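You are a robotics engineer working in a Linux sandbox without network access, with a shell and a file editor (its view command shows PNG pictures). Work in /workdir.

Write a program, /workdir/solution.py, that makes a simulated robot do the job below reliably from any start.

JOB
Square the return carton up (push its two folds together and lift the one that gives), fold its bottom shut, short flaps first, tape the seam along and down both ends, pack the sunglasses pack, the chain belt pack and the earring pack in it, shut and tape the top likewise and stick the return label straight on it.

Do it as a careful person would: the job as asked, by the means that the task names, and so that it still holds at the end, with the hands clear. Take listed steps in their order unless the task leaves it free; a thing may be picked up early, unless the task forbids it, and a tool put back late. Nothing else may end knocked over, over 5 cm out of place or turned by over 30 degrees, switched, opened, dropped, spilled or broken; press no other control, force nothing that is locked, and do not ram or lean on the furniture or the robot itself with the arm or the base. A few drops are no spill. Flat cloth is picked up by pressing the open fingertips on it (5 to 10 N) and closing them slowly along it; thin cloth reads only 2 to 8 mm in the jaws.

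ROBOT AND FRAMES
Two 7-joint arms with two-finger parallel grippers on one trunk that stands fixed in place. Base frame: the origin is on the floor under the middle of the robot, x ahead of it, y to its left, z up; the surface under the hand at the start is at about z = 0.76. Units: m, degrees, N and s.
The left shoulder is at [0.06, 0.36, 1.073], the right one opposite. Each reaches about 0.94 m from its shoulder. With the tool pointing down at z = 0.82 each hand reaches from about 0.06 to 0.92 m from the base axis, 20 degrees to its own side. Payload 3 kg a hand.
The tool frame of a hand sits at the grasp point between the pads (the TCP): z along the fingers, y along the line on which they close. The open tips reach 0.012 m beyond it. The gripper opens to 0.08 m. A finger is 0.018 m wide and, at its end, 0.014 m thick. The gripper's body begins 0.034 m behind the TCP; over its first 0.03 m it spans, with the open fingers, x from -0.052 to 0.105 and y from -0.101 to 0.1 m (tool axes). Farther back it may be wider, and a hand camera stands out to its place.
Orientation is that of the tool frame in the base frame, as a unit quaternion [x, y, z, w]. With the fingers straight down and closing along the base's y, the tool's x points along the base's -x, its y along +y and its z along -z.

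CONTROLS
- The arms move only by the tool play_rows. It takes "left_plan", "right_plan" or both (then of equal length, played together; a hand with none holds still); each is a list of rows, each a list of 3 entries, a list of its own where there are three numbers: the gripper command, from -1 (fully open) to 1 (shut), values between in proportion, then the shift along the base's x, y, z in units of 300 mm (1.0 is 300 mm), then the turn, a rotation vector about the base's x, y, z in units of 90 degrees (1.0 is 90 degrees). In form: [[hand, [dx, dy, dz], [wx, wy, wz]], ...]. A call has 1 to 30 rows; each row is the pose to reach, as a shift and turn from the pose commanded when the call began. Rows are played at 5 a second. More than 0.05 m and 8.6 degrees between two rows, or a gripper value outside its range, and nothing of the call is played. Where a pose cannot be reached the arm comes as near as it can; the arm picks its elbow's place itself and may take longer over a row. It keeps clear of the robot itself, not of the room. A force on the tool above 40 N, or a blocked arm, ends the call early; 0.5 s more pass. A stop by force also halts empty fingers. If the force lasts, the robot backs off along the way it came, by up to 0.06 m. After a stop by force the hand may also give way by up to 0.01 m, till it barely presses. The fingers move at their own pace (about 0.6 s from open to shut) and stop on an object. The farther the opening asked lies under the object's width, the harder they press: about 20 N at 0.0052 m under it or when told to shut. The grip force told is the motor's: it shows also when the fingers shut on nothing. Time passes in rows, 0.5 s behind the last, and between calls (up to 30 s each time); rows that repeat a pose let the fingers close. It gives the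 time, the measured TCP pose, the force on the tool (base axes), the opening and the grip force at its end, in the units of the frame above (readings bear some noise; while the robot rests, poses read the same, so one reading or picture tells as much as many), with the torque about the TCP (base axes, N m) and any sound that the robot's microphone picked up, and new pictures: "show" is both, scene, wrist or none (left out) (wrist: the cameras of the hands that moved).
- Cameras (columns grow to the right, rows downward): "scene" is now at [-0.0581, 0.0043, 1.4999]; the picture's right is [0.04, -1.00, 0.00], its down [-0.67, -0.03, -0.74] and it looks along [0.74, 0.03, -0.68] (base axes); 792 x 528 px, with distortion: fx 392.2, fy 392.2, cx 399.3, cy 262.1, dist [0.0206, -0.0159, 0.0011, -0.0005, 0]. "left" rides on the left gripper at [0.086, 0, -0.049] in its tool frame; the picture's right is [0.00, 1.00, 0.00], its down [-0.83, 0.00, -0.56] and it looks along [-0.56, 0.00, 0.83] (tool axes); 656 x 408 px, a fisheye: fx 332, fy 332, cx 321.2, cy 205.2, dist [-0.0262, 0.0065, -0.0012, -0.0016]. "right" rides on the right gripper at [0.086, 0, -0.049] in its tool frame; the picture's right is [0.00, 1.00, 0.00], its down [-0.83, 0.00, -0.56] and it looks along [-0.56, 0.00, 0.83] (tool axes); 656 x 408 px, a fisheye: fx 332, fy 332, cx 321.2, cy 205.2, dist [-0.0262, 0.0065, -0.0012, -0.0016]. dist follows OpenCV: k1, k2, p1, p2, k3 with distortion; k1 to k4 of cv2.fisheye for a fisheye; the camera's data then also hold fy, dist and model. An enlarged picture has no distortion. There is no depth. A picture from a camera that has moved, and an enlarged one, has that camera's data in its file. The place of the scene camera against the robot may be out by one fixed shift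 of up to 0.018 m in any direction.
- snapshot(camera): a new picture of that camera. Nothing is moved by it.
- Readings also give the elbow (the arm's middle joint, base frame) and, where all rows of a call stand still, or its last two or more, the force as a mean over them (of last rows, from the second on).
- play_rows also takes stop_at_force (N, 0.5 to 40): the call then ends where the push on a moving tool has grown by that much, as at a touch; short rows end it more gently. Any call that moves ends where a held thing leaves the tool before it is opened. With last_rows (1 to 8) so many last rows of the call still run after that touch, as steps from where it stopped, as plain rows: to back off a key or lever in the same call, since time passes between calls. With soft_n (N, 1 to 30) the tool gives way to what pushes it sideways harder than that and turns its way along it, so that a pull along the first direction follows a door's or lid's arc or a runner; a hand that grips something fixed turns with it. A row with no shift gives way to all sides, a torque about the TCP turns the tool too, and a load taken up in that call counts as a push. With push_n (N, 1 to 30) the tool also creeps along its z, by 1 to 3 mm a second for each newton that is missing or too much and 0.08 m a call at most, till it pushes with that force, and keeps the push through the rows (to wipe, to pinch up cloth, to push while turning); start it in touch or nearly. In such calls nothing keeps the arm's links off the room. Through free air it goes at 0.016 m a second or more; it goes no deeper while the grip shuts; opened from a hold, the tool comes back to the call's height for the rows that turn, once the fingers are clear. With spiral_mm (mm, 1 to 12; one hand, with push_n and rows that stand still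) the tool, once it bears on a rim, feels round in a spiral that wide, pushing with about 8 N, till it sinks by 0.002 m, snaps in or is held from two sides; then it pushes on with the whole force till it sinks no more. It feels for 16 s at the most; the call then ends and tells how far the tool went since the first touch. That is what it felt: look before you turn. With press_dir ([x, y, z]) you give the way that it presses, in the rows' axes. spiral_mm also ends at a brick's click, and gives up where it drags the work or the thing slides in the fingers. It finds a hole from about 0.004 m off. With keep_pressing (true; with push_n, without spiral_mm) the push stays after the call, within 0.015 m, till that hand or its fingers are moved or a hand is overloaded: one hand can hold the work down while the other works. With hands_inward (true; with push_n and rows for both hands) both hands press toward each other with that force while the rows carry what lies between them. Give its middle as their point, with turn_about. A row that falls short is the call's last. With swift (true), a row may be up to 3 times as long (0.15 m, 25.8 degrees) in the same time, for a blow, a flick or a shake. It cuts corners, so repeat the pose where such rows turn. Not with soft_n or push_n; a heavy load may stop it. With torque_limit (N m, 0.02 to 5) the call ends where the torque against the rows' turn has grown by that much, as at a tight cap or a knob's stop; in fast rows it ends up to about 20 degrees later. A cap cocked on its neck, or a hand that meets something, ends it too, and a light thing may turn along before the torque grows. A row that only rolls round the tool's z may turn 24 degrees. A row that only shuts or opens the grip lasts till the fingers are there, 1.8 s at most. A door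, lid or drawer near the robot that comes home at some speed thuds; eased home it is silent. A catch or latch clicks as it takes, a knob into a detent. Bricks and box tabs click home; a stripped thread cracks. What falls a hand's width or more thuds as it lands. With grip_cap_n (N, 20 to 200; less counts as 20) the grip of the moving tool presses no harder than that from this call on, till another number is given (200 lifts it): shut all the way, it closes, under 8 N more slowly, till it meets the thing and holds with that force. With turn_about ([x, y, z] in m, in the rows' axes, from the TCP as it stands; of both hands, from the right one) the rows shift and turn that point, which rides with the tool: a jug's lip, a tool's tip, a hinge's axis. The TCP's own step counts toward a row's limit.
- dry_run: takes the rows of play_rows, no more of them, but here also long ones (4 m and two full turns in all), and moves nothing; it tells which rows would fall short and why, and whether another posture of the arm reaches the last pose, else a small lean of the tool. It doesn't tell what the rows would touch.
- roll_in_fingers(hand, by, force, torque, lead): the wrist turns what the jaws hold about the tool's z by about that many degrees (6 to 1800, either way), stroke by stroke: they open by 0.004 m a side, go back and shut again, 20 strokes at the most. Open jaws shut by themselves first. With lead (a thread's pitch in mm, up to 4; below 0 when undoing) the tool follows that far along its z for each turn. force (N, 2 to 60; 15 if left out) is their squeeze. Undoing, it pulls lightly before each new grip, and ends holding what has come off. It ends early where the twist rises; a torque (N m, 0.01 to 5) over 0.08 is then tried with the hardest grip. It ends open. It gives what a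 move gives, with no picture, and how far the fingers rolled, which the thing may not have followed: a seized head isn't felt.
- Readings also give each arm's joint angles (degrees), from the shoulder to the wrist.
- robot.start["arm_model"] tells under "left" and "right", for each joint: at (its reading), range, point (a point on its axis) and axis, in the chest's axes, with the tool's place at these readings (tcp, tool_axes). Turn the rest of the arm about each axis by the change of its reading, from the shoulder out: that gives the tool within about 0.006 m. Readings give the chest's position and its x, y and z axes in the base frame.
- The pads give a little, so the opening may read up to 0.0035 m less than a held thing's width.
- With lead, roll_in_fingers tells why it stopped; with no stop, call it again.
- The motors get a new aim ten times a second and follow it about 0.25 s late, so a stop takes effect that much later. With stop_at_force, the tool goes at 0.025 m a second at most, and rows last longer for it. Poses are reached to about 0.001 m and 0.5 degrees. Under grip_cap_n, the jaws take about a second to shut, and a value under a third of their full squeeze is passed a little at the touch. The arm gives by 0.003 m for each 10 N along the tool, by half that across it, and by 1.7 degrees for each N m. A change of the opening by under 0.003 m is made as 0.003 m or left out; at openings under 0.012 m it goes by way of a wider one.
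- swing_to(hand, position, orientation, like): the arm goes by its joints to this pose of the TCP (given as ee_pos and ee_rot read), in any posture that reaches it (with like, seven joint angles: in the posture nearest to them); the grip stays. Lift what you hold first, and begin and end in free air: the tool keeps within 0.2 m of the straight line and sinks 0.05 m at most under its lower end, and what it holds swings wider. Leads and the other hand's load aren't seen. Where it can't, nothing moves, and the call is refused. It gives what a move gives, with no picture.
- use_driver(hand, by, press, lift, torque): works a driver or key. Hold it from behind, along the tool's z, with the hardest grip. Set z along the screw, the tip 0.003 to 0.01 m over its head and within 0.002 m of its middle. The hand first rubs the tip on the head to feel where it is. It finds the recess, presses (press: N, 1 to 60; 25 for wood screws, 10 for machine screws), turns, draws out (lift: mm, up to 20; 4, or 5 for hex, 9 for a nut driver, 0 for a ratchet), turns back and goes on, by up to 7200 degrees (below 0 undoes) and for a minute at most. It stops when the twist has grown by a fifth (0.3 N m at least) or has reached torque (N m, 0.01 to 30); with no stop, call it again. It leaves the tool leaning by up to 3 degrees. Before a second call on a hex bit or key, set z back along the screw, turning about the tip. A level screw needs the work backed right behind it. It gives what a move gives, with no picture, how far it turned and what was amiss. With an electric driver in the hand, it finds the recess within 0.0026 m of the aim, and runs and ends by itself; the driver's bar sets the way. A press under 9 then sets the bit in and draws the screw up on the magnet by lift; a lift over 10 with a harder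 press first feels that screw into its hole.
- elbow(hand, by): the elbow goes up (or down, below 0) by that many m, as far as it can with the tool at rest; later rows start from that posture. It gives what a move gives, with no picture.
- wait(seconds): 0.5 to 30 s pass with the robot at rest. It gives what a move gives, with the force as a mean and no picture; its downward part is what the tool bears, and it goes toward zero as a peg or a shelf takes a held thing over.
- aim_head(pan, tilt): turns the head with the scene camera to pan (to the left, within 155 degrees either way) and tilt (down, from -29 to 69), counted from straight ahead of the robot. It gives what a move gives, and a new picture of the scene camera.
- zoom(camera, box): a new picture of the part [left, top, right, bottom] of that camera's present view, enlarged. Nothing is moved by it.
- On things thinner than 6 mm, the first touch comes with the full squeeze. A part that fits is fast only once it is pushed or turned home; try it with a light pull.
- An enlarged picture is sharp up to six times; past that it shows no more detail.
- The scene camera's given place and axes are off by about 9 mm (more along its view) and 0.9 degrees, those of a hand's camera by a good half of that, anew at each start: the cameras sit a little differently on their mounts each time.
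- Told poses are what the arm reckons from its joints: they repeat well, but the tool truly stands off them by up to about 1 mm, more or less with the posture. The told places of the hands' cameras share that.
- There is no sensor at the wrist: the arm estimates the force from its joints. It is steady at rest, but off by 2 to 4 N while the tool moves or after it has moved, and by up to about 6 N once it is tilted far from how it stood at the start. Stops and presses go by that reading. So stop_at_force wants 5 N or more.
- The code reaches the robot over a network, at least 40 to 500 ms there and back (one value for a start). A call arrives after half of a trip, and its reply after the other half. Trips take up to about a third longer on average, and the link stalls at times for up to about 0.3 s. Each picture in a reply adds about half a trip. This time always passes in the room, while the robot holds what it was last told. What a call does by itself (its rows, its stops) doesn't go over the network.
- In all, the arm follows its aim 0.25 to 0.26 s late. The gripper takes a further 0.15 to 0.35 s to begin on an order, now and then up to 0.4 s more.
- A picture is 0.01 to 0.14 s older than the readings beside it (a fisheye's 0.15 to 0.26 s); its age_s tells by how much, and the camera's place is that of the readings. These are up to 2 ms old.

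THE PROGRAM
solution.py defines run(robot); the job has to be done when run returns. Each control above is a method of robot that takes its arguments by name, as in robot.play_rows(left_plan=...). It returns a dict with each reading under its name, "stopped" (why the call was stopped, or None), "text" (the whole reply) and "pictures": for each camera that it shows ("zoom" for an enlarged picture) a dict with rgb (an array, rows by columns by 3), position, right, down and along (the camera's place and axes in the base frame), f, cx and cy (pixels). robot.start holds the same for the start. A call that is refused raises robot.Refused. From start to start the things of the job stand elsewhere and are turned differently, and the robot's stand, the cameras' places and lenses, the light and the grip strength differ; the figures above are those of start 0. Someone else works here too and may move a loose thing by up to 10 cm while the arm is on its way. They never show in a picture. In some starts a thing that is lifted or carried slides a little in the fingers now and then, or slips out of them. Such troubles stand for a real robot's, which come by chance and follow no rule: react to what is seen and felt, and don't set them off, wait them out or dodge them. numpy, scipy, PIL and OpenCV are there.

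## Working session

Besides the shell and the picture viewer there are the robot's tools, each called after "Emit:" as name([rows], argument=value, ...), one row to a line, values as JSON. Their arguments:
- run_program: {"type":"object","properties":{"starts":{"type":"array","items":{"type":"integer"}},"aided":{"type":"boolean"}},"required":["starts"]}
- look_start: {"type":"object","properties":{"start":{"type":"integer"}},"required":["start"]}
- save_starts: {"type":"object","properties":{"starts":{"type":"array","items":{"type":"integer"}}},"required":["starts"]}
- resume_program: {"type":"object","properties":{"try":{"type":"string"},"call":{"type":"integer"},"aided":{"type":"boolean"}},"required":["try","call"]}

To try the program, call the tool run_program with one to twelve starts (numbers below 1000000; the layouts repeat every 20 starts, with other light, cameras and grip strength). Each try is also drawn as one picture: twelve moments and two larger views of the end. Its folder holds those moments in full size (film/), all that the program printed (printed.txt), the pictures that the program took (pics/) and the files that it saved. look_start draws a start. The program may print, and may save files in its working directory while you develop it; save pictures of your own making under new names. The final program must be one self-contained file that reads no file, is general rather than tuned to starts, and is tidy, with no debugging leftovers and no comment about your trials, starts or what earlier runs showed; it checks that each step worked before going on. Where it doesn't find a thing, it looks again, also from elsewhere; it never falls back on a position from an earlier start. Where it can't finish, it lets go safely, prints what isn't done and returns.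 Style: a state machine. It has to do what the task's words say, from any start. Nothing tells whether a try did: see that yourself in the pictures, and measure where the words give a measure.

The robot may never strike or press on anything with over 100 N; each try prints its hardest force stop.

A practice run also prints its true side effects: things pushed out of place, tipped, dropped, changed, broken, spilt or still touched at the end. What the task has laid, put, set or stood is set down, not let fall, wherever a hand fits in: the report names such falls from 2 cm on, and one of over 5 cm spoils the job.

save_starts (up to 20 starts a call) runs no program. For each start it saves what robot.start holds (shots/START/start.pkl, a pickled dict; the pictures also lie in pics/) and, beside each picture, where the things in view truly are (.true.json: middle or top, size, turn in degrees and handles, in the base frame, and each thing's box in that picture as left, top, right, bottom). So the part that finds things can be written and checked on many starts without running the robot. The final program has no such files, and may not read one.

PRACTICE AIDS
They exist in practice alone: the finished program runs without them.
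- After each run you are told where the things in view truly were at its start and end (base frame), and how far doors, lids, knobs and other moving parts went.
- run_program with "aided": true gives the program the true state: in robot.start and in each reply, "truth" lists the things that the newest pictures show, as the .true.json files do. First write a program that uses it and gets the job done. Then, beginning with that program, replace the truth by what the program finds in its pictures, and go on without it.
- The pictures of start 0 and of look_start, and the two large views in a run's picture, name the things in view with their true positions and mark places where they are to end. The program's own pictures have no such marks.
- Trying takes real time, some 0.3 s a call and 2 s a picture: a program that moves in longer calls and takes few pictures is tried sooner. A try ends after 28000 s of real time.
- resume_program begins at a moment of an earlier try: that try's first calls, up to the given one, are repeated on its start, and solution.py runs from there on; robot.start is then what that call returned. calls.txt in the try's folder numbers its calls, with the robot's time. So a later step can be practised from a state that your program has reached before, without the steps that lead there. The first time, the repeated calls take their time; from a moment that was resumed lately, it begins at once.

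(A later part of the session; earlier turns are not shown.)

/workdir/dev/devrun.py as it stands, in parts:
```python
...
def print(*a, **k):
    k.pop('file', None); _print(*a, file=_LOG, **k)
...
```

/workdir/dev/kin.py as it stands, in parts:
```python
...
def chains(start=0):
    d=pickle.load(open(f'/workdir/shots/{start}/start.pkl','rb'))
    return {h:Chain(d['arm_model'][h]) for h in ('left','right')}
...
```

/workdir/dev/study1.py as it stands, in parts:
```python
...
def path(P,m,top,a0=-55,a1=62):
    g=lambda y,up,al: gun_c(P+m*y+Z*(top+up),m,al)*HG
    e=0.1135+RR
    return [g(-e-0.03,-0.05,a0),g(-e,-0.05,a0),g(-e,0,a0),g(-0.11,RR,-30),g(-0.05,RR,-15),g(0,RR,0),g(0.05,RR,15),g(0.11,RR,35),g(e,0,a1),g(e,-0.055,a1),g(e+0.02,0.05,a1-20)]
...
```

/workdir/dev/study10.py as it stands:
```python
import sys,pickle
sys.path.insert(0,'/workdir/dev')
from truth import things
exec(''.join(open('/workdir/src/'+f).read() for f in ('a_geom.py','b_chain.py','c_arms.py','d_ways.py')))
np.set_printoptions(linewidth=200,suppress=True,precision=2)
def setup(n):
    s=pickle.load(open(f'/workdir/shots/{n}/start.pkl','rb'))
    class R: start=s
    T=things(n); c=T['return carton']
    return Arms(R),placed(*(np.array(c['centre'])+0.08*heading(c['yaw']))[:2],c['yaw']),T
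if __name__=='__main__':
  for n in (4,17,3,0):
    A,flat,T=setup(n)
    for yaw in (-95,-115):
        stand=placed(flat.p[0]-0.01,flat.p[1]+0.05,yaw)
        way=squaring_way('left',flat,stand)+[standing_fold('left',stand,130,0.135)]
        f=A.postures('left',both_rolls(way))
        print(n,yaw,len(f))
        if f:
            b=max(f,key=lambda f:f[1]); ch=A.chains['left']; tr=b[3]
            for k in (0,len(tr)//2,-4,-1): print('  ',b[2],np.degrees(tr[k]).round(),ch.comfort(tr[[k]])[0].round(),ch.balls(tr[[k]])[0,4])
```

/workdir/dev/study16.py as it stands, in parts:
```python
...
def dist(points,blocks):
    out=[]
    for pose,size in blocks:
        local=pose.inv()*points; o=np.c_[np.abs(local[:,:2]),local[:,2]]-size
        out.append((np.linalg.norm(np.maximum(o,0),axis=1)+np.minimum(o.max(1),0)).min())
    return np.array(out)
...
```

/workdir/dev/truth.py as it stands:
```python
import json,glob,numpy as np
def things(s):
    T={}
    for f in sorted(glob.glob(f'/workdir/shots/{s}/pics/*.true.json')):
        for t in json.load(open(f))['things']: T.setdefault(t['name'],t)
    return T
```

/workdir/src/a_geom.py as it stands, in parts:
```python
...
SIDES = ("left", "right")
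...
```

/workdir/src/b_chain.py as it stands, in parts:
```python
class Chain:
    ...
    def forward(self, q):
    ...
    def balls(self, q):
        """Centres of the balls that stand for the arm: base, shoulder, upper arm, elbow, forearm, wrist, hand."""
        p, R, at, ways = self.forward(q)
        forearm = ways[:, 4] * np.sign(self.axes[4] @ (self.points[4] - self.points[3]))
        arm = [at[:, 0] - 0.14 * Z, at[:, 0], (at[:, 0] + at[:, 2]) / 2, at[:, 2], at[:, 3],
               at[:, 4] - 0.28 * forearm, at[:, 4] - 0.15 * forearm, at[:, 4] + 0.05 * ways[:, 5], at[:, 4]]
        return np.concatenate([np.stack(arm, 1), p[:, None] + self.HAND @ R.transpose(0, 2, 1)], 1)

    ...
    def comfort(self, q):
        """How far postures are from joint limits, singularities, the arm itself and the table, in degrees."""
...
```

Emit:
run_program(starts=[4,0,3,8,13,19], aided=true)

```text
start 4: the program ran to its end; ended at 8 s after 7 calls; force stops 0; side effects: none; picture: runs/040_start4/film.png
truly, at the start (base frame, m): return carton middle [0.576, -0.169, 0.762], turned -93.0 degrees; sunglasses pack middle [0.717, 0.073, 0.78], turned -89.0 degrees; return carton inside top [0.531, -0.167, 0.843], turned -93.0 degrees; chain belt pack middle [0.533, 0.075, 0.778], turned 137.0 degrees; earring pack middle [0.537, 0.192, 0.774], turned -92.0 degrees; return label middle [0.673, 0.253, 0.835], turned -119.0 degrees; return carton back wall middle [0.567, -0.329, 0.771], turned to 178.0 degrees (shut 90.0, open 0.0); return carton back top flap middle [0.659, -0.334, 0.771], turned to 0.0 degrees (shut 90.0, open 0.0); return carton back bottom flap middle [0.476, -0.324, 0.771], turned to 0.0 degrees (shut 90.0, open 0.0); return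 carton right bottom flap middle [0.478, -0.354, 0.765], turned to -0.0 degrees (shut 90.0, open 0.0); return carton front top flap middle [0.667, -0.174, 0.762], turned to 0.0 degrees (shut 90.0, open 0.0); return carton left wall middle [0.577, -0.139, 0.768], turned to 2.0 degrees (shut 90.0, open 0.0); blue tape gun middle [0.654, -0.563, 0.789], turned 19.0 degrees; return carton front bottom flap middle [0.484, -0.164, 0.762], turned to 0.0 degrees (shut 90.0, open 0.0); return carton left top flap middle [0.664, -0.144, 0.768], turned to 0.0 degrees (shut 90.0, open 0.0); return carton left bottom flap middle [0.49, -0.135, 0.768], turned to 0.0 degrees (shut 90.0, open 0.0)
truly, at the end (base frame, m): return carton middle [0.576, -0.169, 0.762], turned -93.0 degrees; sunglasses pack middle [0.717, 0.073, 0.78], turned -89.0 degrees; return carton inside top [0.531, -0.167, 0.843], turned -93.0 degrees; chain belt pack middle [0.533, 0.075, 0.778], turned 137.0 degrees; earring pack middle [0.537, 0.192, 0.774], turned -92.0 degrees; return label middle [0.673, 0.253, 0.835], turned -119.0 degrees
truly, parts that move: return carton back wall turns from 90 (shut) to 0 (open) degrees: 178 at the start, 178 to 178 on the way, 178 at the end; return carton back top flap turns from 90 (shut) to 0 (open) degrees: 0 at the start, 0 to 0 on the way, 0 at the end; return carton back bottom flap turns from 90 (shut) to 0 (open) degrees: 0 at the start, 0 to 0 on the way, 0 at the end; return carton right bottom flap turns from 90 (shut) to 0 (open) degrees: -0 at the start, -0 to -0 on the way, -0 at the end; return carton front top flap turns from 90 (shut) to 0 (open) degrees: 0 at the start, 0 to 0 on the way, 0 at the end; return carton left wall turns from 90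 (shut) to 0 (open) degrees: 2 at the start, 2 to 2 on the way, 2 at the end; return carton front bottom flap turns from 90 (shut) to 0 (open) degrees: 0 at the start, 0 to 0 on the way, 0 at the end; return carton left top flap turns from 90 (shut) to 0 (open) degrees: 0 at the start, 0 to 0 on the way, 0 at the end
FAILED in survey bottom Trouble('the gun is not seen')

start 0: the program ran to its end; ended at 7 s after 7 calls; force stops 0; side effects: none; picture: runs/040_start0/film.png
truly, at the start (base frame, m): return carton middle [0.703, -0.091, 0.762], turned -103.0 degrees; sunglasses pack middle [0.819, 0.085, 0.78], turned -98.0 degrees; return carton inside top [0.66, -0.081, 0.843], turned -103.0 degrees; chain belt pack middle [0.629, 0.132, 0.778], turned 46.0 degrees; earring pack middle [0.68, 0.278, 0.774], turned 38.0 degrees; return label middle [0.787, 0.259, 0.835], turned -93.0 degrees; return carton back bottom flap middle [0.577, -0.226, 0.771], turned to 0.0 degrees (shut 90.0, open 0.0); return carton right bottom flap middle [0.574, -0.256, 0.765], turned to -0.0 degrees (shut 90.0, open 0.0); return carton back wall middle [0.666, -0.247, 0.771], turned to 178.0 degrees (shut 90.0, open 0.0); return carton front bottom flap middle [0.614, -0.07, 0.762], turned to 0.0 degrees (shut 90.0, open 0.0); return carton left bottom flap middle [0.625, -0.042, 0.768], turned to 0.0 degrees (shut 90.0, open 0.0); return carton left wall middle [0.71, -0.062, 0.768], turned to 2.0 degrees (shut 90.0, open 0.0); return carton back top flap middle [0.755, -0.268, 0.771], turned to 0.0 degrees (shut 90.0, open 0.0); return carton front top flap middle [0.792, -0.112, 0.762], turned to 0.0 degrees (shut 90.0, open 0.0); return carton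 left top flap middle [0.795, -0.082, 0.768], turned to 0.0 degrees (shut 90.0, open 0.0)
truly, at the end (base frame, m): return carton middle [0.703, -0.091, 0.762], turned -103.0 degrees; sunglasses pack middle [0.819, 0.085, 0.78], turned -98.0 degrees; return carton inside top [0.66, -0.081, 0.843], turned -103.0 degrees; chain belt pack middle [0.629, 0.132, 0.778], turned 46.0 degrees; earring pack middle [0.68, 0.278, 0.774], turned 38.0 degrees; return label middle [0.787, 0.259, 0.835], turned -93.0 degrees
truly, parts that move: return carton back bottom flap turns from 90 (shut) to 0 (open) degrees: 0 at the start, 0 to 0 on the way, 0 at the end; return carton right bottom flap turns from 90 (shut) to 0 (open) degrees: -0 at the start, -0 to -0 on the way, -0 at the end; return carton back wall turns from 90 (shut) to 0 (open) degrees: 178 at the start, 178 to 178 on the way, 178 at the end; return carton front bottom flap turns from 90 (shut) to 0 (open) degrees: 0 at the start, 0 to 0 on the way, 0 at the end; return carton left bottom flap turns from 90 (shut) to 0 (open) degrees: 0 at the start, 0 to 0 on the way, 0 at the end; return carton left wall turns from 90 (shut) to 0 (open) degrees: 2 at the start, 2 to 2 on the way, 2 at the end; return carton back top flap turns from 90 (shut) to 0 (open) degrees: 0 at the start, 0 to 0 on the way, 0 at the end; return carton front top flap turns from 90 (shut) to 0 (open) degrees: 0 at the start, 0 to 0 on the way, 0 at the end
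FAILED in survey bottom Trouble('the gun is not seen')

start 3: the program ran to its end; ended at 25 s after 23 calls; force stops 0; side effects: none; picture: runs/040_start3/film.png
truly, at the start (base frame, m): return carton middle [0.442, -0.144, 0.762], turned -64.0 degrees; sunglasses pack middle [0.594, 0.143, 0.78], turned -82.0 degrees; return carton inside top [0.401, -0.164, 0.843], turned -64.0 degrees; chain belt pack middle [0.424, 0.124, 0.778], turned -62.0 degrees; earring pack middle [0.441, 0.248, 0.774], turned 60.0 degrees; return label middle [0.579, 0.279, 0.835], turned -97.0 degrees; label feeder middle [0.605, 0.276, 0.797], turned -97.0 degrees; return carton left wall middle [0.428, -0.117, 0.768], turned to 2.0 degrees (shut 90.0, open 0.0); return carton left top flap middle [0.507, -0.079, 0.768], turned to 0.0 degrees (shut 90.0, open 0.0); return carton front top flap middle [0.524, -0.105, 0.762], turned to 0.0 degrees (shut 90.0, open 0.0); return carton back wall middle [0.511, -0.288, 0.771], turned to 178.0 degrees (shut 90.0, open 0.0); return carton back top flap middle [0.593, -0.249, 0.771], turned to 0.0 degrees (shut 90.0, open 0.0); return carton left bottom flap middle [0.35, -0.155, 0.768], turned to 0.0 degrees (shut 90.0, open 0.0); return carton front bottom flap middle [0.359, -0.184, 0.762], turned to 0.0 degrees (shut 90.0, open 0.0); return carton back bottom flap middle [0.428, -0.328, 0.771], turned to 0.0 degrees (shut 90.0, open 0.0); leaflet middle [0.82, -0.15, 0.893], turned -90.0 degrees
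truly, at the end (base frame, m): return carton middle [0.452, -0.13, 0.762], turned -76.0 degrees; sunglasses pack middle [0.594, 0.143, 0.78], turned -82.0 degrees; return carton inside top [0.409, -0.141, 0.843], turned -76.0 degrees; chain belt pack middle [0.424, 0.124, 0.778], turned -62.0 degrees; earring pack middle [0.441, 0.248, 0.774], turned 60.0 degrees; return label middle [0.579, 0.279, 0.835], turned -97.0 degrees; return carton back wall middle [0.491, -0.285, 0.771], turned to 178.0 degrees (shut 90.0, open 0.0); return carton left wall middle [0.445, -0.101, 0.768], turned to 2.0 degrees (shut 90.0, open 0.0); return carton back bottom flap middle [0.402, -0.308, 0.771], turned to 0.0 degrees (shut 90.0, open 0.0); return carton back top flap middle [0.579, -0.263, 0.771], turned to 0.0 degrees (shut 90.0, open 0.0); return carton left top flap middle [0.53, -0.08, 0.768], turned to 0.0 degrees (shut 90.0, open 0.0); return carton front bottom flap middle [0.363, -0.152, 0.762], turned to 0.0 degrees (shut 90.0, open 0.0); return carton left bottom flap middle [0.36, -0.122, 0.768], turned to 0.0 degrees (shut 90.0, open 0.0); return carton front top flap middle [0.541, -0.108, 0.762], turned to 0.0 degrees (shut 90.0, open 0.0); blue tape gun middle [0.554, -0.502, 0.789], turned 4.0 degrees; leaflet middle [0.82, -0.15, 0.893], turned -90.0 degrees
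truly, parts that move: return carton left wall turns from 90 (shut) to 0 (open) degrees: 2 at the start, 2 to 2 on the way, 2 at the end; return carton left top flap turns from 90 (shut) to 0 (open) degrees: 0 at the start, 0 to 0 on the way, 0 at the end; return carton front top flap turns from 90 (shut) to 0 (open) degrees: 0 at the start, 0 to 0 on the way, 0 at the end; return carton back wall turns from 90 (shut) to 0 (open) degrees: 178 at the start, 178 to 178 on the way, 178 at the end; return carton back top flap turns from 90 (shut) to 0 (open) degrees: 0 at the start, 0 to 0 on the way, 0 at the end; return carton left bottom flap turns from 90 (shut) to 0 (open) degrees: 0 at the start, 0 to 0 on the way, 0 at the end; return carton front bottom flap turns from 90 (shut) to 0 (open) degrees: 0 at the start, 0 to 0 on the way, 0 at the end; return carton back bottom flap turns from 90 (shut) to 0 (open) degrees: 0 at the start, 0 to 0 on the way, 0 at the end
FAILED in square bottom Trouble('the left hand fell short')

start 8: the program ran to its end; ended at 143 s after 82 calls; force stops 1, the hardest at 42 N; side effects: return carton back bottom is still touched; picture: runs/040_start8/film.png
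truly, at the start (base frame, m): return carton middle [0.498, -0.232, 0.762], turned -82.0 degrees; sunglasses pack middle [0.635, 0.013, 0.78], turned -90.0 degrees; return carton inside top [0.454, -0.239, 0.843], turned -82.0 degrees; chain belt pack middle [0.464, -0.014, 0.778], turned 67.0 degrees; earring pack middle [0.49, 0.107, 0.774], turned -24.0 degrees; return label middle [0.647, 0.143, 0.835], turned -83.0 degrees; return carton back wall middle [0.521, -0.39, 0.771], turned to 178.0 degrees (shut 90.0, open 0.0); return carton back bottom flap middle [0.431, -0.404, 0.771], turned to 0.0 degrees (shut 90.0, open 0.0); return carton back top flap middle [0.611, -0.377, 0.771], turned to 0.0 degrees (shut 90.0, open 0.0); return carton left wall middle [0.494, -0.202, 0.768], turned to 2.0 degrees (shut 90.0, open 0.0); return carton front bottom flap middle [0.408, -0.245, 0.762], turned to 0.0 degrees (shut 90.0, open 0.0); return carton left bottom flap middle [0.407, -0.215, 0.768], turned to 0.0 degrees (shut 90.0, open 0.0); return carton front top flap middle [0.588, -0.219, 0.762], turned to 0.0 degrees (shut 90.0, open 0.0); return carton left top flap middle [0.58, -0.19, 0.768], turned to 0.0 degrees (shut 90.0, open 0.0); label feeder middle [0.673, 0.146, 0.797], turned -83.0 degrees; blue tape gun middle [0.605, -0.604, 0.789], turned 9.0 degrees
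truly, at the end (base frame, m): return carton middle [0.453, -0.29, 0.891], turned -68.0 degrees; sunglasses pack middle [0.635, 0.013, 0.78], turned -90.0 degrees; return carton inside top [0.529, -0.259, 0.936], turned -68.0 degrees; chain belt pack middle [0.464, -0.014, 0.778], turned 67.0 degrees; earring pack middle [0.49, 0.107, 0.774], turned -24.0 degrees; return label middle [0.647, 0.143, 0.835], turned -83.0 degrees; return carton left bottom flap middle [0.502, -0.193, 0.94], turned to 86.9 degrees (shut 90.0, open 0.0); return carton front bottom flap middle [0.475, -0.281, 0.975], turned to 36.1 degrees (shut 90.0, open 0.0); return carton back bottom flap middle [0.576, -0.241, 0.969], turned to 49.2 degrees (shut 90.0, open 0.0); return carton left wall middle [0.487, -0.156, 0.891], turned to 89.8 degrees (shut 90.0, open 0.0); return carton right bottom flap middle [0.556, -0.325, 0.94], turned to 87.2 degrees (shut 90.0, open 0.0); return carton right wall middle [0.571, -0.363, 0.891], turned to 89.8 degrees (shut 90.0, open 0.0); return carton back wall middle [0.605, -0.229, 0.891], turned to 90.2 degrees (shut 90.0, open 0.0); return carton left top flap middle [0.487, -0.156, 0.804], turned to 0.0 degrees (shut 90.0, open 0.0); return carton front top flap middle [0.453, -0.29, 0.8], turned to 0.5 degrees (shut 90.0, open 0.0); return carton back top flap middle [0.602, -0.23, 0.8], turned to 3.9 degrees (shut 90.0, open 0.0)
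truly, parts that move: return carton back wall turns from 90 (shut) to 0 (open) degrees: 178 at the start, 85.5 to 178 on the way, 90.2 at the end; return carton back bottom flap turns from 90 (shut) to 0 (open) degrees: 0 at the start, -0.3 to 58.5 on the way, 49.2 at the end; return carton back top flap turns from 90 (shut) to 0 (open) degrees: 0 at the start, -0.4 to 3.9 on the way, 3.9 at the end; return carton left wall turns from 90 (shut) to 0 (open) degrees: 2 at the start, 2 to 94.5 on the way, 89.8 at the end; return carton front bottom flap turns from 90 (shut) to 0 (open) degrees: 0 at the start, -0.2 to 59 on the way, 36.1 at the end; return carton left bottom flap turns from 90 (shut) to 0 (open) degrees: 0 at the start, 0 to 92.5 on the way, 86.9 at the end; return carton front top flap turns from 90 (shut) to 0 (open) degrees: 0 at the start, -0.2 to 1.2 on the way, 0.5 at the end; return carton left top flap turns from 90 (shut) to 0 (open) degrees: 0 at the start, 0 to 0 on the way, 0 at the end
FAILED in tape bottom Trouble('stopped in row 19 (left hand): the force on the tool passed its limit at 42 N (the readings are from after the stop); the commanded pose is n

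start 13: the program ran to its end; ended at 158 s after 77 calls; force stops 1, the hardest at 53 N; side effects: none; picture: runs/040_start13/film.png
truly, at the start (base frame, m): return carton middle [0.584, -0.11, 0.762], turned -84.0 degrees; sunglasses pack middle [0.659, 0.131, 0.78], turned -66.0 degrees; return carton inside top [0.54, -0.115, 0.843], turned -84.0 degrees; chain belt pack middle [0.461, 0.1, 0.778], turned -126.0 degrees; earring pack middle [0.448, 0.212, 0.774], turned -75.0 degrees; return label middle [0.639, 0.268, 0.835], turned -80.0 degrees; return carton back wall middle [0.602, -0.269, 0.771], turned to 178.0 degrees (shut 90.0, open 0.0); return carton back top flap middle [0.693, -0.259, 0.771], turned to 0.0 degrees (shut 90.0, open 0.0); return carton back bottom flap middle [0.511, -0.279, 0.771], turned to 0.0 degrees (shut 90.0, open 0.0); label feeder middle [0.665, 0.272, 0.797], turned -80.0 degrees; return carton right bottom flap middle [0.518, -0.308, 0.765], turned to -0.0 degrees (shut 90.0, open 0.0); blue tape gun middle [0.598, -0.523, 0.789], turned 14.0 degrees; leaflet middle [0.87, -0.15, 0.893], turned -90.0 degrees; return carton front top flap middle [0.675, -0.1, 0.762], turned to 0.0 degrees (shut 90.0, open 0.0); return carton left wall middle [0.581, -0.08, 0.768], turned to 2.0 degrees (shut 90.0, open 0.0); return carton front bottom flap middle [0.493, -0.12, 0.762], turned to 0.0 degrees (shut 90.0, open 0.0)
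truly, at the end (base frame, m): return carton middle [0.502, -0.169, 0.891], turned -68.0 degrees; sunglasses pack middle [0.659, 0.131, 0.78], turned -66.0 degrees; return carton inside top [0.578, -0.138, 0.936], turned -68.0 degrees; chain belt pack middle [0.461, 0.1, 0.778], turned -126.0 degrees; earring pack middle [0.448, 0.212, 0.774], turned -75.0 degrees; return label middle [0.639, 0.268, 0.835], turned -80.0 degrees; return carton left bottom flap middle [0.551, -0.072, 0.941], turned to 85.5 degrees (shut 90.0, open 0.0); return carton front bottom flap middle [0.523, -0.16, 0.976], turned to 34.2 degrees (shut 90.0, open 0.0); return carton back bottom flap middle [0.633, -0.116, 0.976], turned to 34.0 degrees (shut 90.0, open 0.0); return carton left wall middle [0.536, -0.034, 0.891], turned to 89.9 degrees (shut 90.0, open 0.0); return carton right bottom flap middle [0.605, -0.204, 0.941], turned to 85.5 degrees (shut 90.0, open 0.0); return carton right wall middle [0.62, -0.242, 0.891], turned to 89.9 degrees (shut 90.0, open 0.0); return carton back wall middle [0.654, -0.107, 0.891], turned to 90.1 degrees (shut 90.0, open 0.0); return carton left top flap middle [0.536, -0.034, 0.804], turned to -0.0 degrees (shut 90.0, open 0.0); return carton back top flap middle [0.653, -0.108, 0.8], turned to 1.6 degrees (shut 90.0, open 0.0); return carton front top flap middle [0.503, -0.169, 0.8], turned to 1.1 degrees (shut 90.0, open 0.0)
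truly, parts that move: return carton back wall turns from 90 (shut) to 0 (open) degrees: 178 at the start, 85.1 to 178 on the way, 90.1 at the end; return carton back top flap turns from 90 (shut) to 0 (open) degrees: 0 at the start, -0.4 to 1.7 on the way, 1.6 at the end; return carton back bottom flap turns from 90 (shut) to 0 (open) degrees: 0 at the start, 0 to 58.8 on the way, 34 at the end; return carton right bottom flap turns from 90 (shut) to 0 (open) degrees: -0 at the start, -0 to 90.7 on the way, 85.5 at the end; return carton front top flap turns from 90 (shut) to 0 (open) degrees: 0 at the start, 0 to 1.1 on the way, 1.1 at the end; return carton left wall turns from 90 (shut) to 0 (open) degrees: 2 at the start, 2 to 94.9 on the way, 89.9 at the end; return carton front bottom flap turns from 90 (shut) to 0 (open) degrees: 0 at the start, 0 to 60.1 on the way, 34.2 at the end; return carton left top flap turns from 90 (shut) to 0 (open) degrees: 0 at the start, 0 to 0 on the way, -0 at the end
FAILED in tape bottom Trouble('stopped in row 19 (left hand): the force on the tool passed its limit at 53 N (the readings are from after the stop); the commanded pose is n

start 19: the program ran to its end; ended at 6 s after 7 calls; force stops 0; side effects: none; picture: runs/040_start19/film.png
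truly, at the start (base frame, m): return carton middle [0.586, -0.235, 0.762], turned -74.0 degrees; sunglasses pack middle [0.727, -0.001, 0.78], turned -84.0 degrees; return carton inside top [0.543, -0.247, 0.843], turned -74.0 degrees; chain belt pack middle [0.558, -0.011, 0.778], turned -91.0 degrees; earring pack middle [0.548, 0.161, 0.774], turned -119.0 degrees; return label middle [0.702, 0.153, 0.835], turned -89.0 degrees; label feeder middle [0.728, 0.153, 0.797], turned -89.0 degrees; return carton back bottom flap middle [0.543, -0.414, 0.771], turned to 0.0 degrees (shut 90.0, open 0.0); return carton front bottom flap middle [0.498, -0.261, 0.762], turned to 0.0 degrees (shut 90.0, open 0.0); return carton back wall middle [0.631, -0.388, 0.771], turned to 178.0 degrees (shut 90.0, open 0.0); return carton left bottom flap middle [0.493, -0.231, 0.768], turned to 0.0 degrees (shut 90.0, open 0.0); return carton left wall middle [0.577, -0.206, 0.768], turned to 2.0 degrees (shut 90.0, open 0.0); return carton back top flap middle [0.719, -0.362, 0.771], turned to 0.0 degrees (shut 90.0, open 0.0); return carton front top flap middle [0.673, -0.209, 0.762], turned to 0.0 degrees (shut 90.0, open 0.0); return carton left top flap middle [0.661, -0.181, 0.768], turned to 0.0 degrees (shut 90.0, open 0.0); leaflet middle [0.92, -0.25, 0.893], turned -90.0 degrees
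truly, at the end (base frame, m): return carton middle [0.586, -0.235, 0.762], turned -74.0 degrees; sunglasses pack middle [0.727, -0.001, 0.78], turned -84.0 degrees; return carton inside top [0.543, -0.247, 0.843], turned -74.0 degrees; chain belt pack middle [0.558, -0.011, 0.778], turned -91.0 degrees; earring pack middle [0.548, 0.161, 0.774], turned -119.0 degrees; return label middle [0.702, 0.153, 0.835], turned -89.0 degrees; return carton back bottom flap middle [0.543, -0.414, 0.771], turned to 0.0 degrees (shut 90.0, open 0.0)
truly, parts that move: return carton back bottom flap turns from 90 (shut) to 0 (open) degrees: 0 at the start, 0 to 0 on the way, 0 at the end; return carton front bottom flap turns from 90 (shut) to 0 (open) degrees: 0 at the start, 0 to 0 on the way, 0 at the end; return carton back wall turns from 90 (shut) to 0 (open) degrees: 178 at the start, 178 to 178 on the way, 178 at the end; return carton left bottom flap turns from 90 (shut) to 0 (open) degrees: 0 at the start, 0 to 0 on the way, 0 at the end; return carton left wall turns from 90 (shut) to 0 (open) degrees: 2 at the start, 2 to 2 on the way, 2 at the end; return carton back top flap turns from 90 (shut) to 0 (open) degrees: 0 at the start, 0 to 0 on the way, 0 at the end; return carton front top flap turns from 90 (shut) to 0 (open) degrees: 0 at the start, 0 to 0 on the way, 0 at the end; return carton left top flap turns from 90 (shut) to 0 (open) degrees: 0 at the start, 0 to 0 on the way, 0 at the end
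FAILED in survey bottom Trouble('the gun is not seen')
```

```bash
cd /workdir; cut -c1-200 runs/040_start3/log.txt | tail -22; echo; grep -v "^  File\|^    [a-z]*\.\|\^\^" runs/040_start13/log.txt | cut -c1-200; tail -12 runs/040_start8/log.txt | cut -c1-200|grep -v "^  File"; tail -4 runs/040_start13/calls.txt
```

```text
  File "solution.py", line 980, in f
    r = getattr(self.r, k)(**kw)
    return self._answer()
           ~~~~~~~~~~~~^^
Refused: it found no way there; nothing moved

During handling of the above exception, another exception occurred:

Traceback (most recent call last):
  File "solution.py", line 386, in swing
    self.swing(h, posture, splits - 1)
    ~~~~~~~~~~^^^^^^^^^^^^^^^^^^^^^^^^
  File "solution.py", line 378, in swing
    self.move(**{h: [Pose(*pose) for pose in zip(p[2::2], R[2::2])]}, step=0.03)
    ~~~~~~~~~^^^^^^^^^^^^^^^^^^^^^^^^^^^^^^^^^^^^^^^^^^^^^^^^^^^^^^^^^^^^^^^^^^^
  File "solution.py", line 271, in move
    raise Trouble(self.last["stopped"] or f"the {short[0]} hand fell short")
<run_path>.Trouble: the left hand fell short
  failed t=25.3 | l F[8.4 32.5 20.5] o80.0 | r F[-6.2 -32.0 -19.6] o80.0

== survey call 0 t=0.0 rt=0
    see flat carton [ 0.592 -0.19 ] -84 tilt 0 
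    see gun [ 0.598 -0.523] 14 tilt 0 
    see label [0.639 0.268] 10 tilt 0 
    see sunglasses [0.659 0.131] 24 tilt 0 
    see chain belt [0.461 0.1  ] -36 tilt 0 
    see earring [0.448 0.212] 15 tilt 0 
== make_room call 9 t=6.6 rt=20
    see flat carton [ 0.592 -0.19 ] -84 tilt 0 off [0. 0.] 0.0 
  drag t=19.4 | l F[0.1 1.0 -1.7] o79.9 | r F[-7.3 0.0 24.1] o79.9
    see flat carton [ 0.575 -0.199] -95 tilt 0 off [13.  1.] 15.0 
   room -0.007467643509499085
== square call 17 t=23.9 rt=41
    see flat carton [ 0.575 -0.199] -95 tilt 0 off [0. 0.] 0.0 
  sq t=39.1 | l F[-0.9 0.9 -0.5] o79.9 | r F[-2.4 1.1 1.0] o79.9
  sq t=40.8 | l F[-0.1 0.5 0.8] o79.9 | r F[-1.0 -0.4 1.4] o79.9
  sq t=43.5 | l F[1.2 9.9 0.6] o79.9 | r F[-2.5 -9.0 -0.1] o79.9
  sq t=53.2 | l F[1.1 5.3 -1.2] o25.2 | r F[-2.2 -5.5 -1.9] o25.2
  stood t=59.9 | l F[3.5 3.6 -1.2] o25.5 | r F[-1.5 -3.5 1.2] o25.2
    see carton [ 0.561 -0.139] 71 tilt 90 off [-14.   1.] -3.0 z 0.891 LW=88
== fold_short call 34 t=62.1 rt=114
    see carton [ 0.561 -0.139] 71 tilt 90 off [0. 0.] 0.0 z 0.891 LW=88
    see carton [ 0.561 -0.14 ] 70 tilt 90 off [-0. -1.] -1.0 z 0.891 LW=88 Lb=55 Rb=53
== fold_long call 42 t=80.3 rt=143
    see carton [ 0.561 -0.14 ] 70 tilt 90 off [0. 0.] 0.0 z 0.891 LW=88 Lb=55 Rb=53
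  held t=99.8 | l F[-0.1 2.5 -0.4] o3.4 | r F[-2.9 0.4 5.2] o73.4
  first t=102.8 | l F[-2.6 2.3 1.9] o3.1 | r F[-0.6 0.4 2.7] o73.4
  second t=120.2 | l F[-2.5 1.9 0.4] o3.4 | r F[-1.5 0.3 -1.3] o3.4
  both t=123.4 | l F[0.5 1.1 -0.3] o3.4 | r F[-2.6 0.2 0.2] o3.4
    see carton [ 0.56 -0.14] 70 tilt 90 off [-1. -1.] 0.0 z 0.891 Bb=34 Fb=35 LW=88 Lb=88 Rb=88
    see carton [ 0.56 -0.14] 70 tilt 90 off [0. 0.] 0.0 z 0.891 Bb=34 Fb=35 LW=88 Lb=88 Rb=88
  clamp t=139.4 | l F[-0.2 9.8 1.1] o70.4 | r F[-3.2 -8.8 -2.4] o70.4
  carried t=142.2 | l F[-2.6 10.3 -0.6] o70.4 | r F[3.5 -10.2 1.9] o70.4
    see carton [ 0.575 -0.139] 112 tilt 90 off [-0.  0.] 0.0 z 0.891 Bb=31 Fb=32 LW=90 Lb=85 Rb=85
== tape call 72 t=145.5 rt=285
    see carton [ 0.575 -0.139] 112 tilt 90 off [0. 0.] 0.0 z 0.891 Bb=31 Fb=32 LW=90 Lb=85 Rb=85
Traceback (most recent call last):
<run_path>.Trouble: stopped in row 19 (left hand): the force on the tool passed its limit at 53 N (the readings are from after the stop); the commanded pose is now the measured one
  failed t=157.8 | l F[2.2 1.9 -0.1] o24.5 | r F[-1.9 -3.0 2.2] o70.4
    see carton [ 0.526 -0.262] 112 tilt 90 off [0. 0.] 0.0 z 0.891 Bb=32 Fb=32 LW=90 Lb=85 Rb=85
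Traceback (most recent call last):
<run_path>.Trouble: stopped in row 19 (left hand): the force on the tool passed its limit at 42 N (the readings are from after the stop); the commanded pose is now the measured one
  failed t=142.8 | l F[0.4 -0.5 10.2] o28.0 | r F[0.5 -1.1 0.5] o70.4
71 150.8 s play_rows
72 151.1 s snapshot
73 152.6 s play_rows
74 157.8 s play_rows
```

```bash
cd /workdir
cat > dev/study17.py <<'E'
import sys; sys.path.insert(0,'/workdir/dev')
from study10 import *
A,flat,T=setup(4); cam=np.array([-0.058,0,1.5])
P=np.array([[x,y,z] for x in (0.4,0.55,0.7,0.85) for y in np.linspace(-0.68,0.42,12) for z in (0.76,0.85) if not (x<0.5 and y<-0.5)])
D=P-cam; D/=np.linalg.norm(D,axis=1)[:,None]
for h,s in (('left',1),('right',-1)):
    ch=A.chains[h]; out=[]
    for a,b,c,d in itertools.product((20,35,50,65),(-40,-20,0,20),(-30,0,30),(110,125,140)):
        q=np.radians([[s*a,b,s*c,d,0,180-d-b,0]]); B=ch.balls(q)[0]; p,R=ch.forward(q)[:2]
        v=B-cam; dist=np.linalg.norm(v[:,None]-(v@D.T)[...,None]*D,axis=2).min(1)-ch.RADII
        if p[0,2]>1.05 and ch.comfort(q).min()>15: out.append((round(dist[2:].min(),3),a,b,c,d,p[0].round(2),R[0][:,2].round(1),R[0][:,0].round(1)))
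    out=[o for o in out if o[0]>0.0]
    for o in sorted(out,key=lambda o:abs(o[5][1]))[:7]: print(h,o)
E
OMP_NUM_THREADS=1 python3 dev/study17.py | sed 's/array//g; s/np.float64//g'
```

```text
left ((0.036), 50, -20, 0, 110, ([0.34, 0.02, 1.27]), ([ 0., -0., -1.]), ([-0.6,  0.8, -0. ]))
left ((0.023), 35, 0, 0, 110, ([0.52, 0.04, 1.13]), ([ 0., -0., -1.]), ([-0.8,  0.6, -0. ]))
left ((0.023), 65, 0, -30, 110, ([0.52, 0.04, 1.13]), ([ 0., -0., -1.]), ([-0.8,  0.6, -0. ]))
left ((0.006), 35, -20, 0, 125, ([0.43, 0.1 , 1.17]), ([ 0., -0., -1.]), ([-0.8,  0.6, -0. ]))
left ((0.002), 65, -20, -30, 125, ([0.43, 0.1 , 1.15]), ([-0.1, -0.1, -1. ]), ([-0.8,  0.6,  0. ]))
left ((0.08), 35, -20, 0, 110, ([0.42, 0.11, 1.27]), ([ 0., -0., -1.]), ([-0.8,  0.6, -0. ]))
left ((0.073), 65, -20, -30, 110, ([0.44, 0.12, 1.25]), ([-0.1, -0.1, -1. ]), ([-0.8,  0.6,  0. ]))
right ((0.081), 20, -40, -30, 110, ([ 0.35, -0.25,  1.33]), ([-0. , -0.3, -0.9]), ([-1. , -0. ,  0.1]))
right ((0.093), 20, -20, -30, 110, ([ 0.5 , -0.26,  1.25]), ([-0. , -0.2, -1. ]), ([-1. , -0.1,  0. ]))
right ((0.063), 20, 0, -30, 110, ([ 0.61, -0.26,  1.13]), ([ 0., -0., -1.]), ([-1. , -0.2, -0. ]))
right ((0.035), 20, -40, -30, 125, ([ 0.39, -0.28,  1.24]), ([-0. , -0.3, -0.9]), ([-1. , -0. ,  0.1]))
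right ((0.024), 20, -20, -30, 125, ([ 0.51, -0.28,  1.15]), ([-0. , -0.2, -1. ]), ([-1. , -0.1,  0. ]))
right ((0.068), 35, -40, -30, 110, ([ 0.37, -0.33,  1.33]), ([-0.1, -0.3, -0.9]), ([-1. ,  0.2,  0.1]))
right ((0.058), 35, -40, -30, 125, ([ 0.4 , -0.37,  1.24]), ([-0.1, -0.3, -0.9]), ([-1. ,  0.2,  0.1]))
```

```bash
cd /workdir; cat > dev/study17.py <<'E'
import sys; sys.path.insert(0,'/workdir/dev')
from study10 import *
A,flat,T=setup(4); cam=np.array([-0.058,0,1.5])
P=np.array([[x,y,z] for x in (0.4,0.55,0.7,0.85) for y in np.linspace(-0.68,0.42,12) for z in (0.76,0.85) if not (x<0.5 and y<-0.5)])
D=P-cam; D/=np.linalg.norm(D,axis=1)[:,None]
for h in SIDES:
    ch=A.chains[h]
    for a,b,d in ((0,-25,115),(-10,-25,115),(-25,-25,115),(-10,-30,125),(-25,-30,125),(-10,-15,120)):
        q=np.radians([[a,b,0,d,0,180-d-b,0]]); B=ch.balls(q)[0]; p,R=ch.forward(q)[:2]
        v=B-cam; dist=np.linalg.norm(v[:,None]-(v@D.T)[...,None]*D,axis=2).min(1)-ch.RADII
        print(h,a,b,d,round(dist[2:].min(),3),p[0].round(2),R[0][:,2].round(1),R[0][:,0].round(1),ch.comfort(q).min().round())
E
OMP_NUM_THREADS=1 python3 dev/study17.py
```

```text
left 0 -25 115 0.159 [0.47 0.36 1.27] [ 0. -0. -1.] [-1. -0. -0.] 59.0
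left -10 -25 115 0.157 [0.47 0.43 1.27] [ 0.  0. -1.] [-1.  -0.2 -0. ] 59.0
left -25 -25 115 0.141 [0.43 0.53 1.27] [ 0.  0. -1.] [-0.9 -0.4 -0. ] 59.0
left -10 -30 125 0.161 [0.45 0.43 1.23] [ 0. -0. -1.] [-1.  -0.2 -0. ] 49.0
left -25 -30 125 0.145 [0.41 0.53 1.23] [ 0.  0. -1.] [-0.9 -0.4 -0. ] 49.0
left -10 -15 120 0.144 [0.53 0.44 1.17] [ 0. -0. -1.] [-1.  -0.2 -0. ] 54.0
right 0 -25 115 0.108 [ 0.47 -0.36  1.27] [ 0. -0. -1.] [-1. -0. -0.] 59.0
right -10 -25 115 0.126 [ 0.47 -0.43  1.27] [ 0. -0. -1.] [-1.   0.2 -0. ] 59.0
right -25 -25 115 0.118 [ 0.43 -0.53  1.27] [ 0. -0. -1.] [-0.9  0.4 -0. ] 59.0
right -10 -30 125 0.087 [ 0.45 -0.43  1.23] [ 0. -0. -1.] [-1.   0.2 -0. ] 49.0
right -25 -30 125 0.125 [ 0.41 -0.53  1.23] [ 0. -0. -1.] [-0.9  0.4 -0. ] 49.0
right -10 -15 120 0.068 [ 0.53 -0.44  1.17] [ 0. -0. -1.] [-1.   0.2 -0. ] 54.0
```

```bash
cd /workdir && ls src dev && wc -l src/*.py
```

```text
dev:
base.py
cam.py
chain.py
dbg.py
devrun.py
e1.py
e10.py
e11.py
e12.py
e13.py
e14.py
e15.py
e2.py
e3.py
e4.py
e5.py
e6.py
e7.py
e8.py
e9.py
ex.py
fake.py
kin.py
last.sh
lib0.py
mk.sh
mont.py
study1.py
study10.py
study11.py
study12.py
study13.py
study14.py
study15.py
study16.py
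study17.py
study2.py
study3.py
study4.py
study5.py
study6.py
study7.py
study8.py
study9.py
truth.py
truth_eyes.py

src:
a_geom.py
b_chain.py
c_arms.py
d_ways.py
h_job.py
  127 src/a_geom.py
   85 src/b_chain.py
  174 src/c_arms.py
  171 src/d_ways.py
  342 src/h_job.py
  899 total
```

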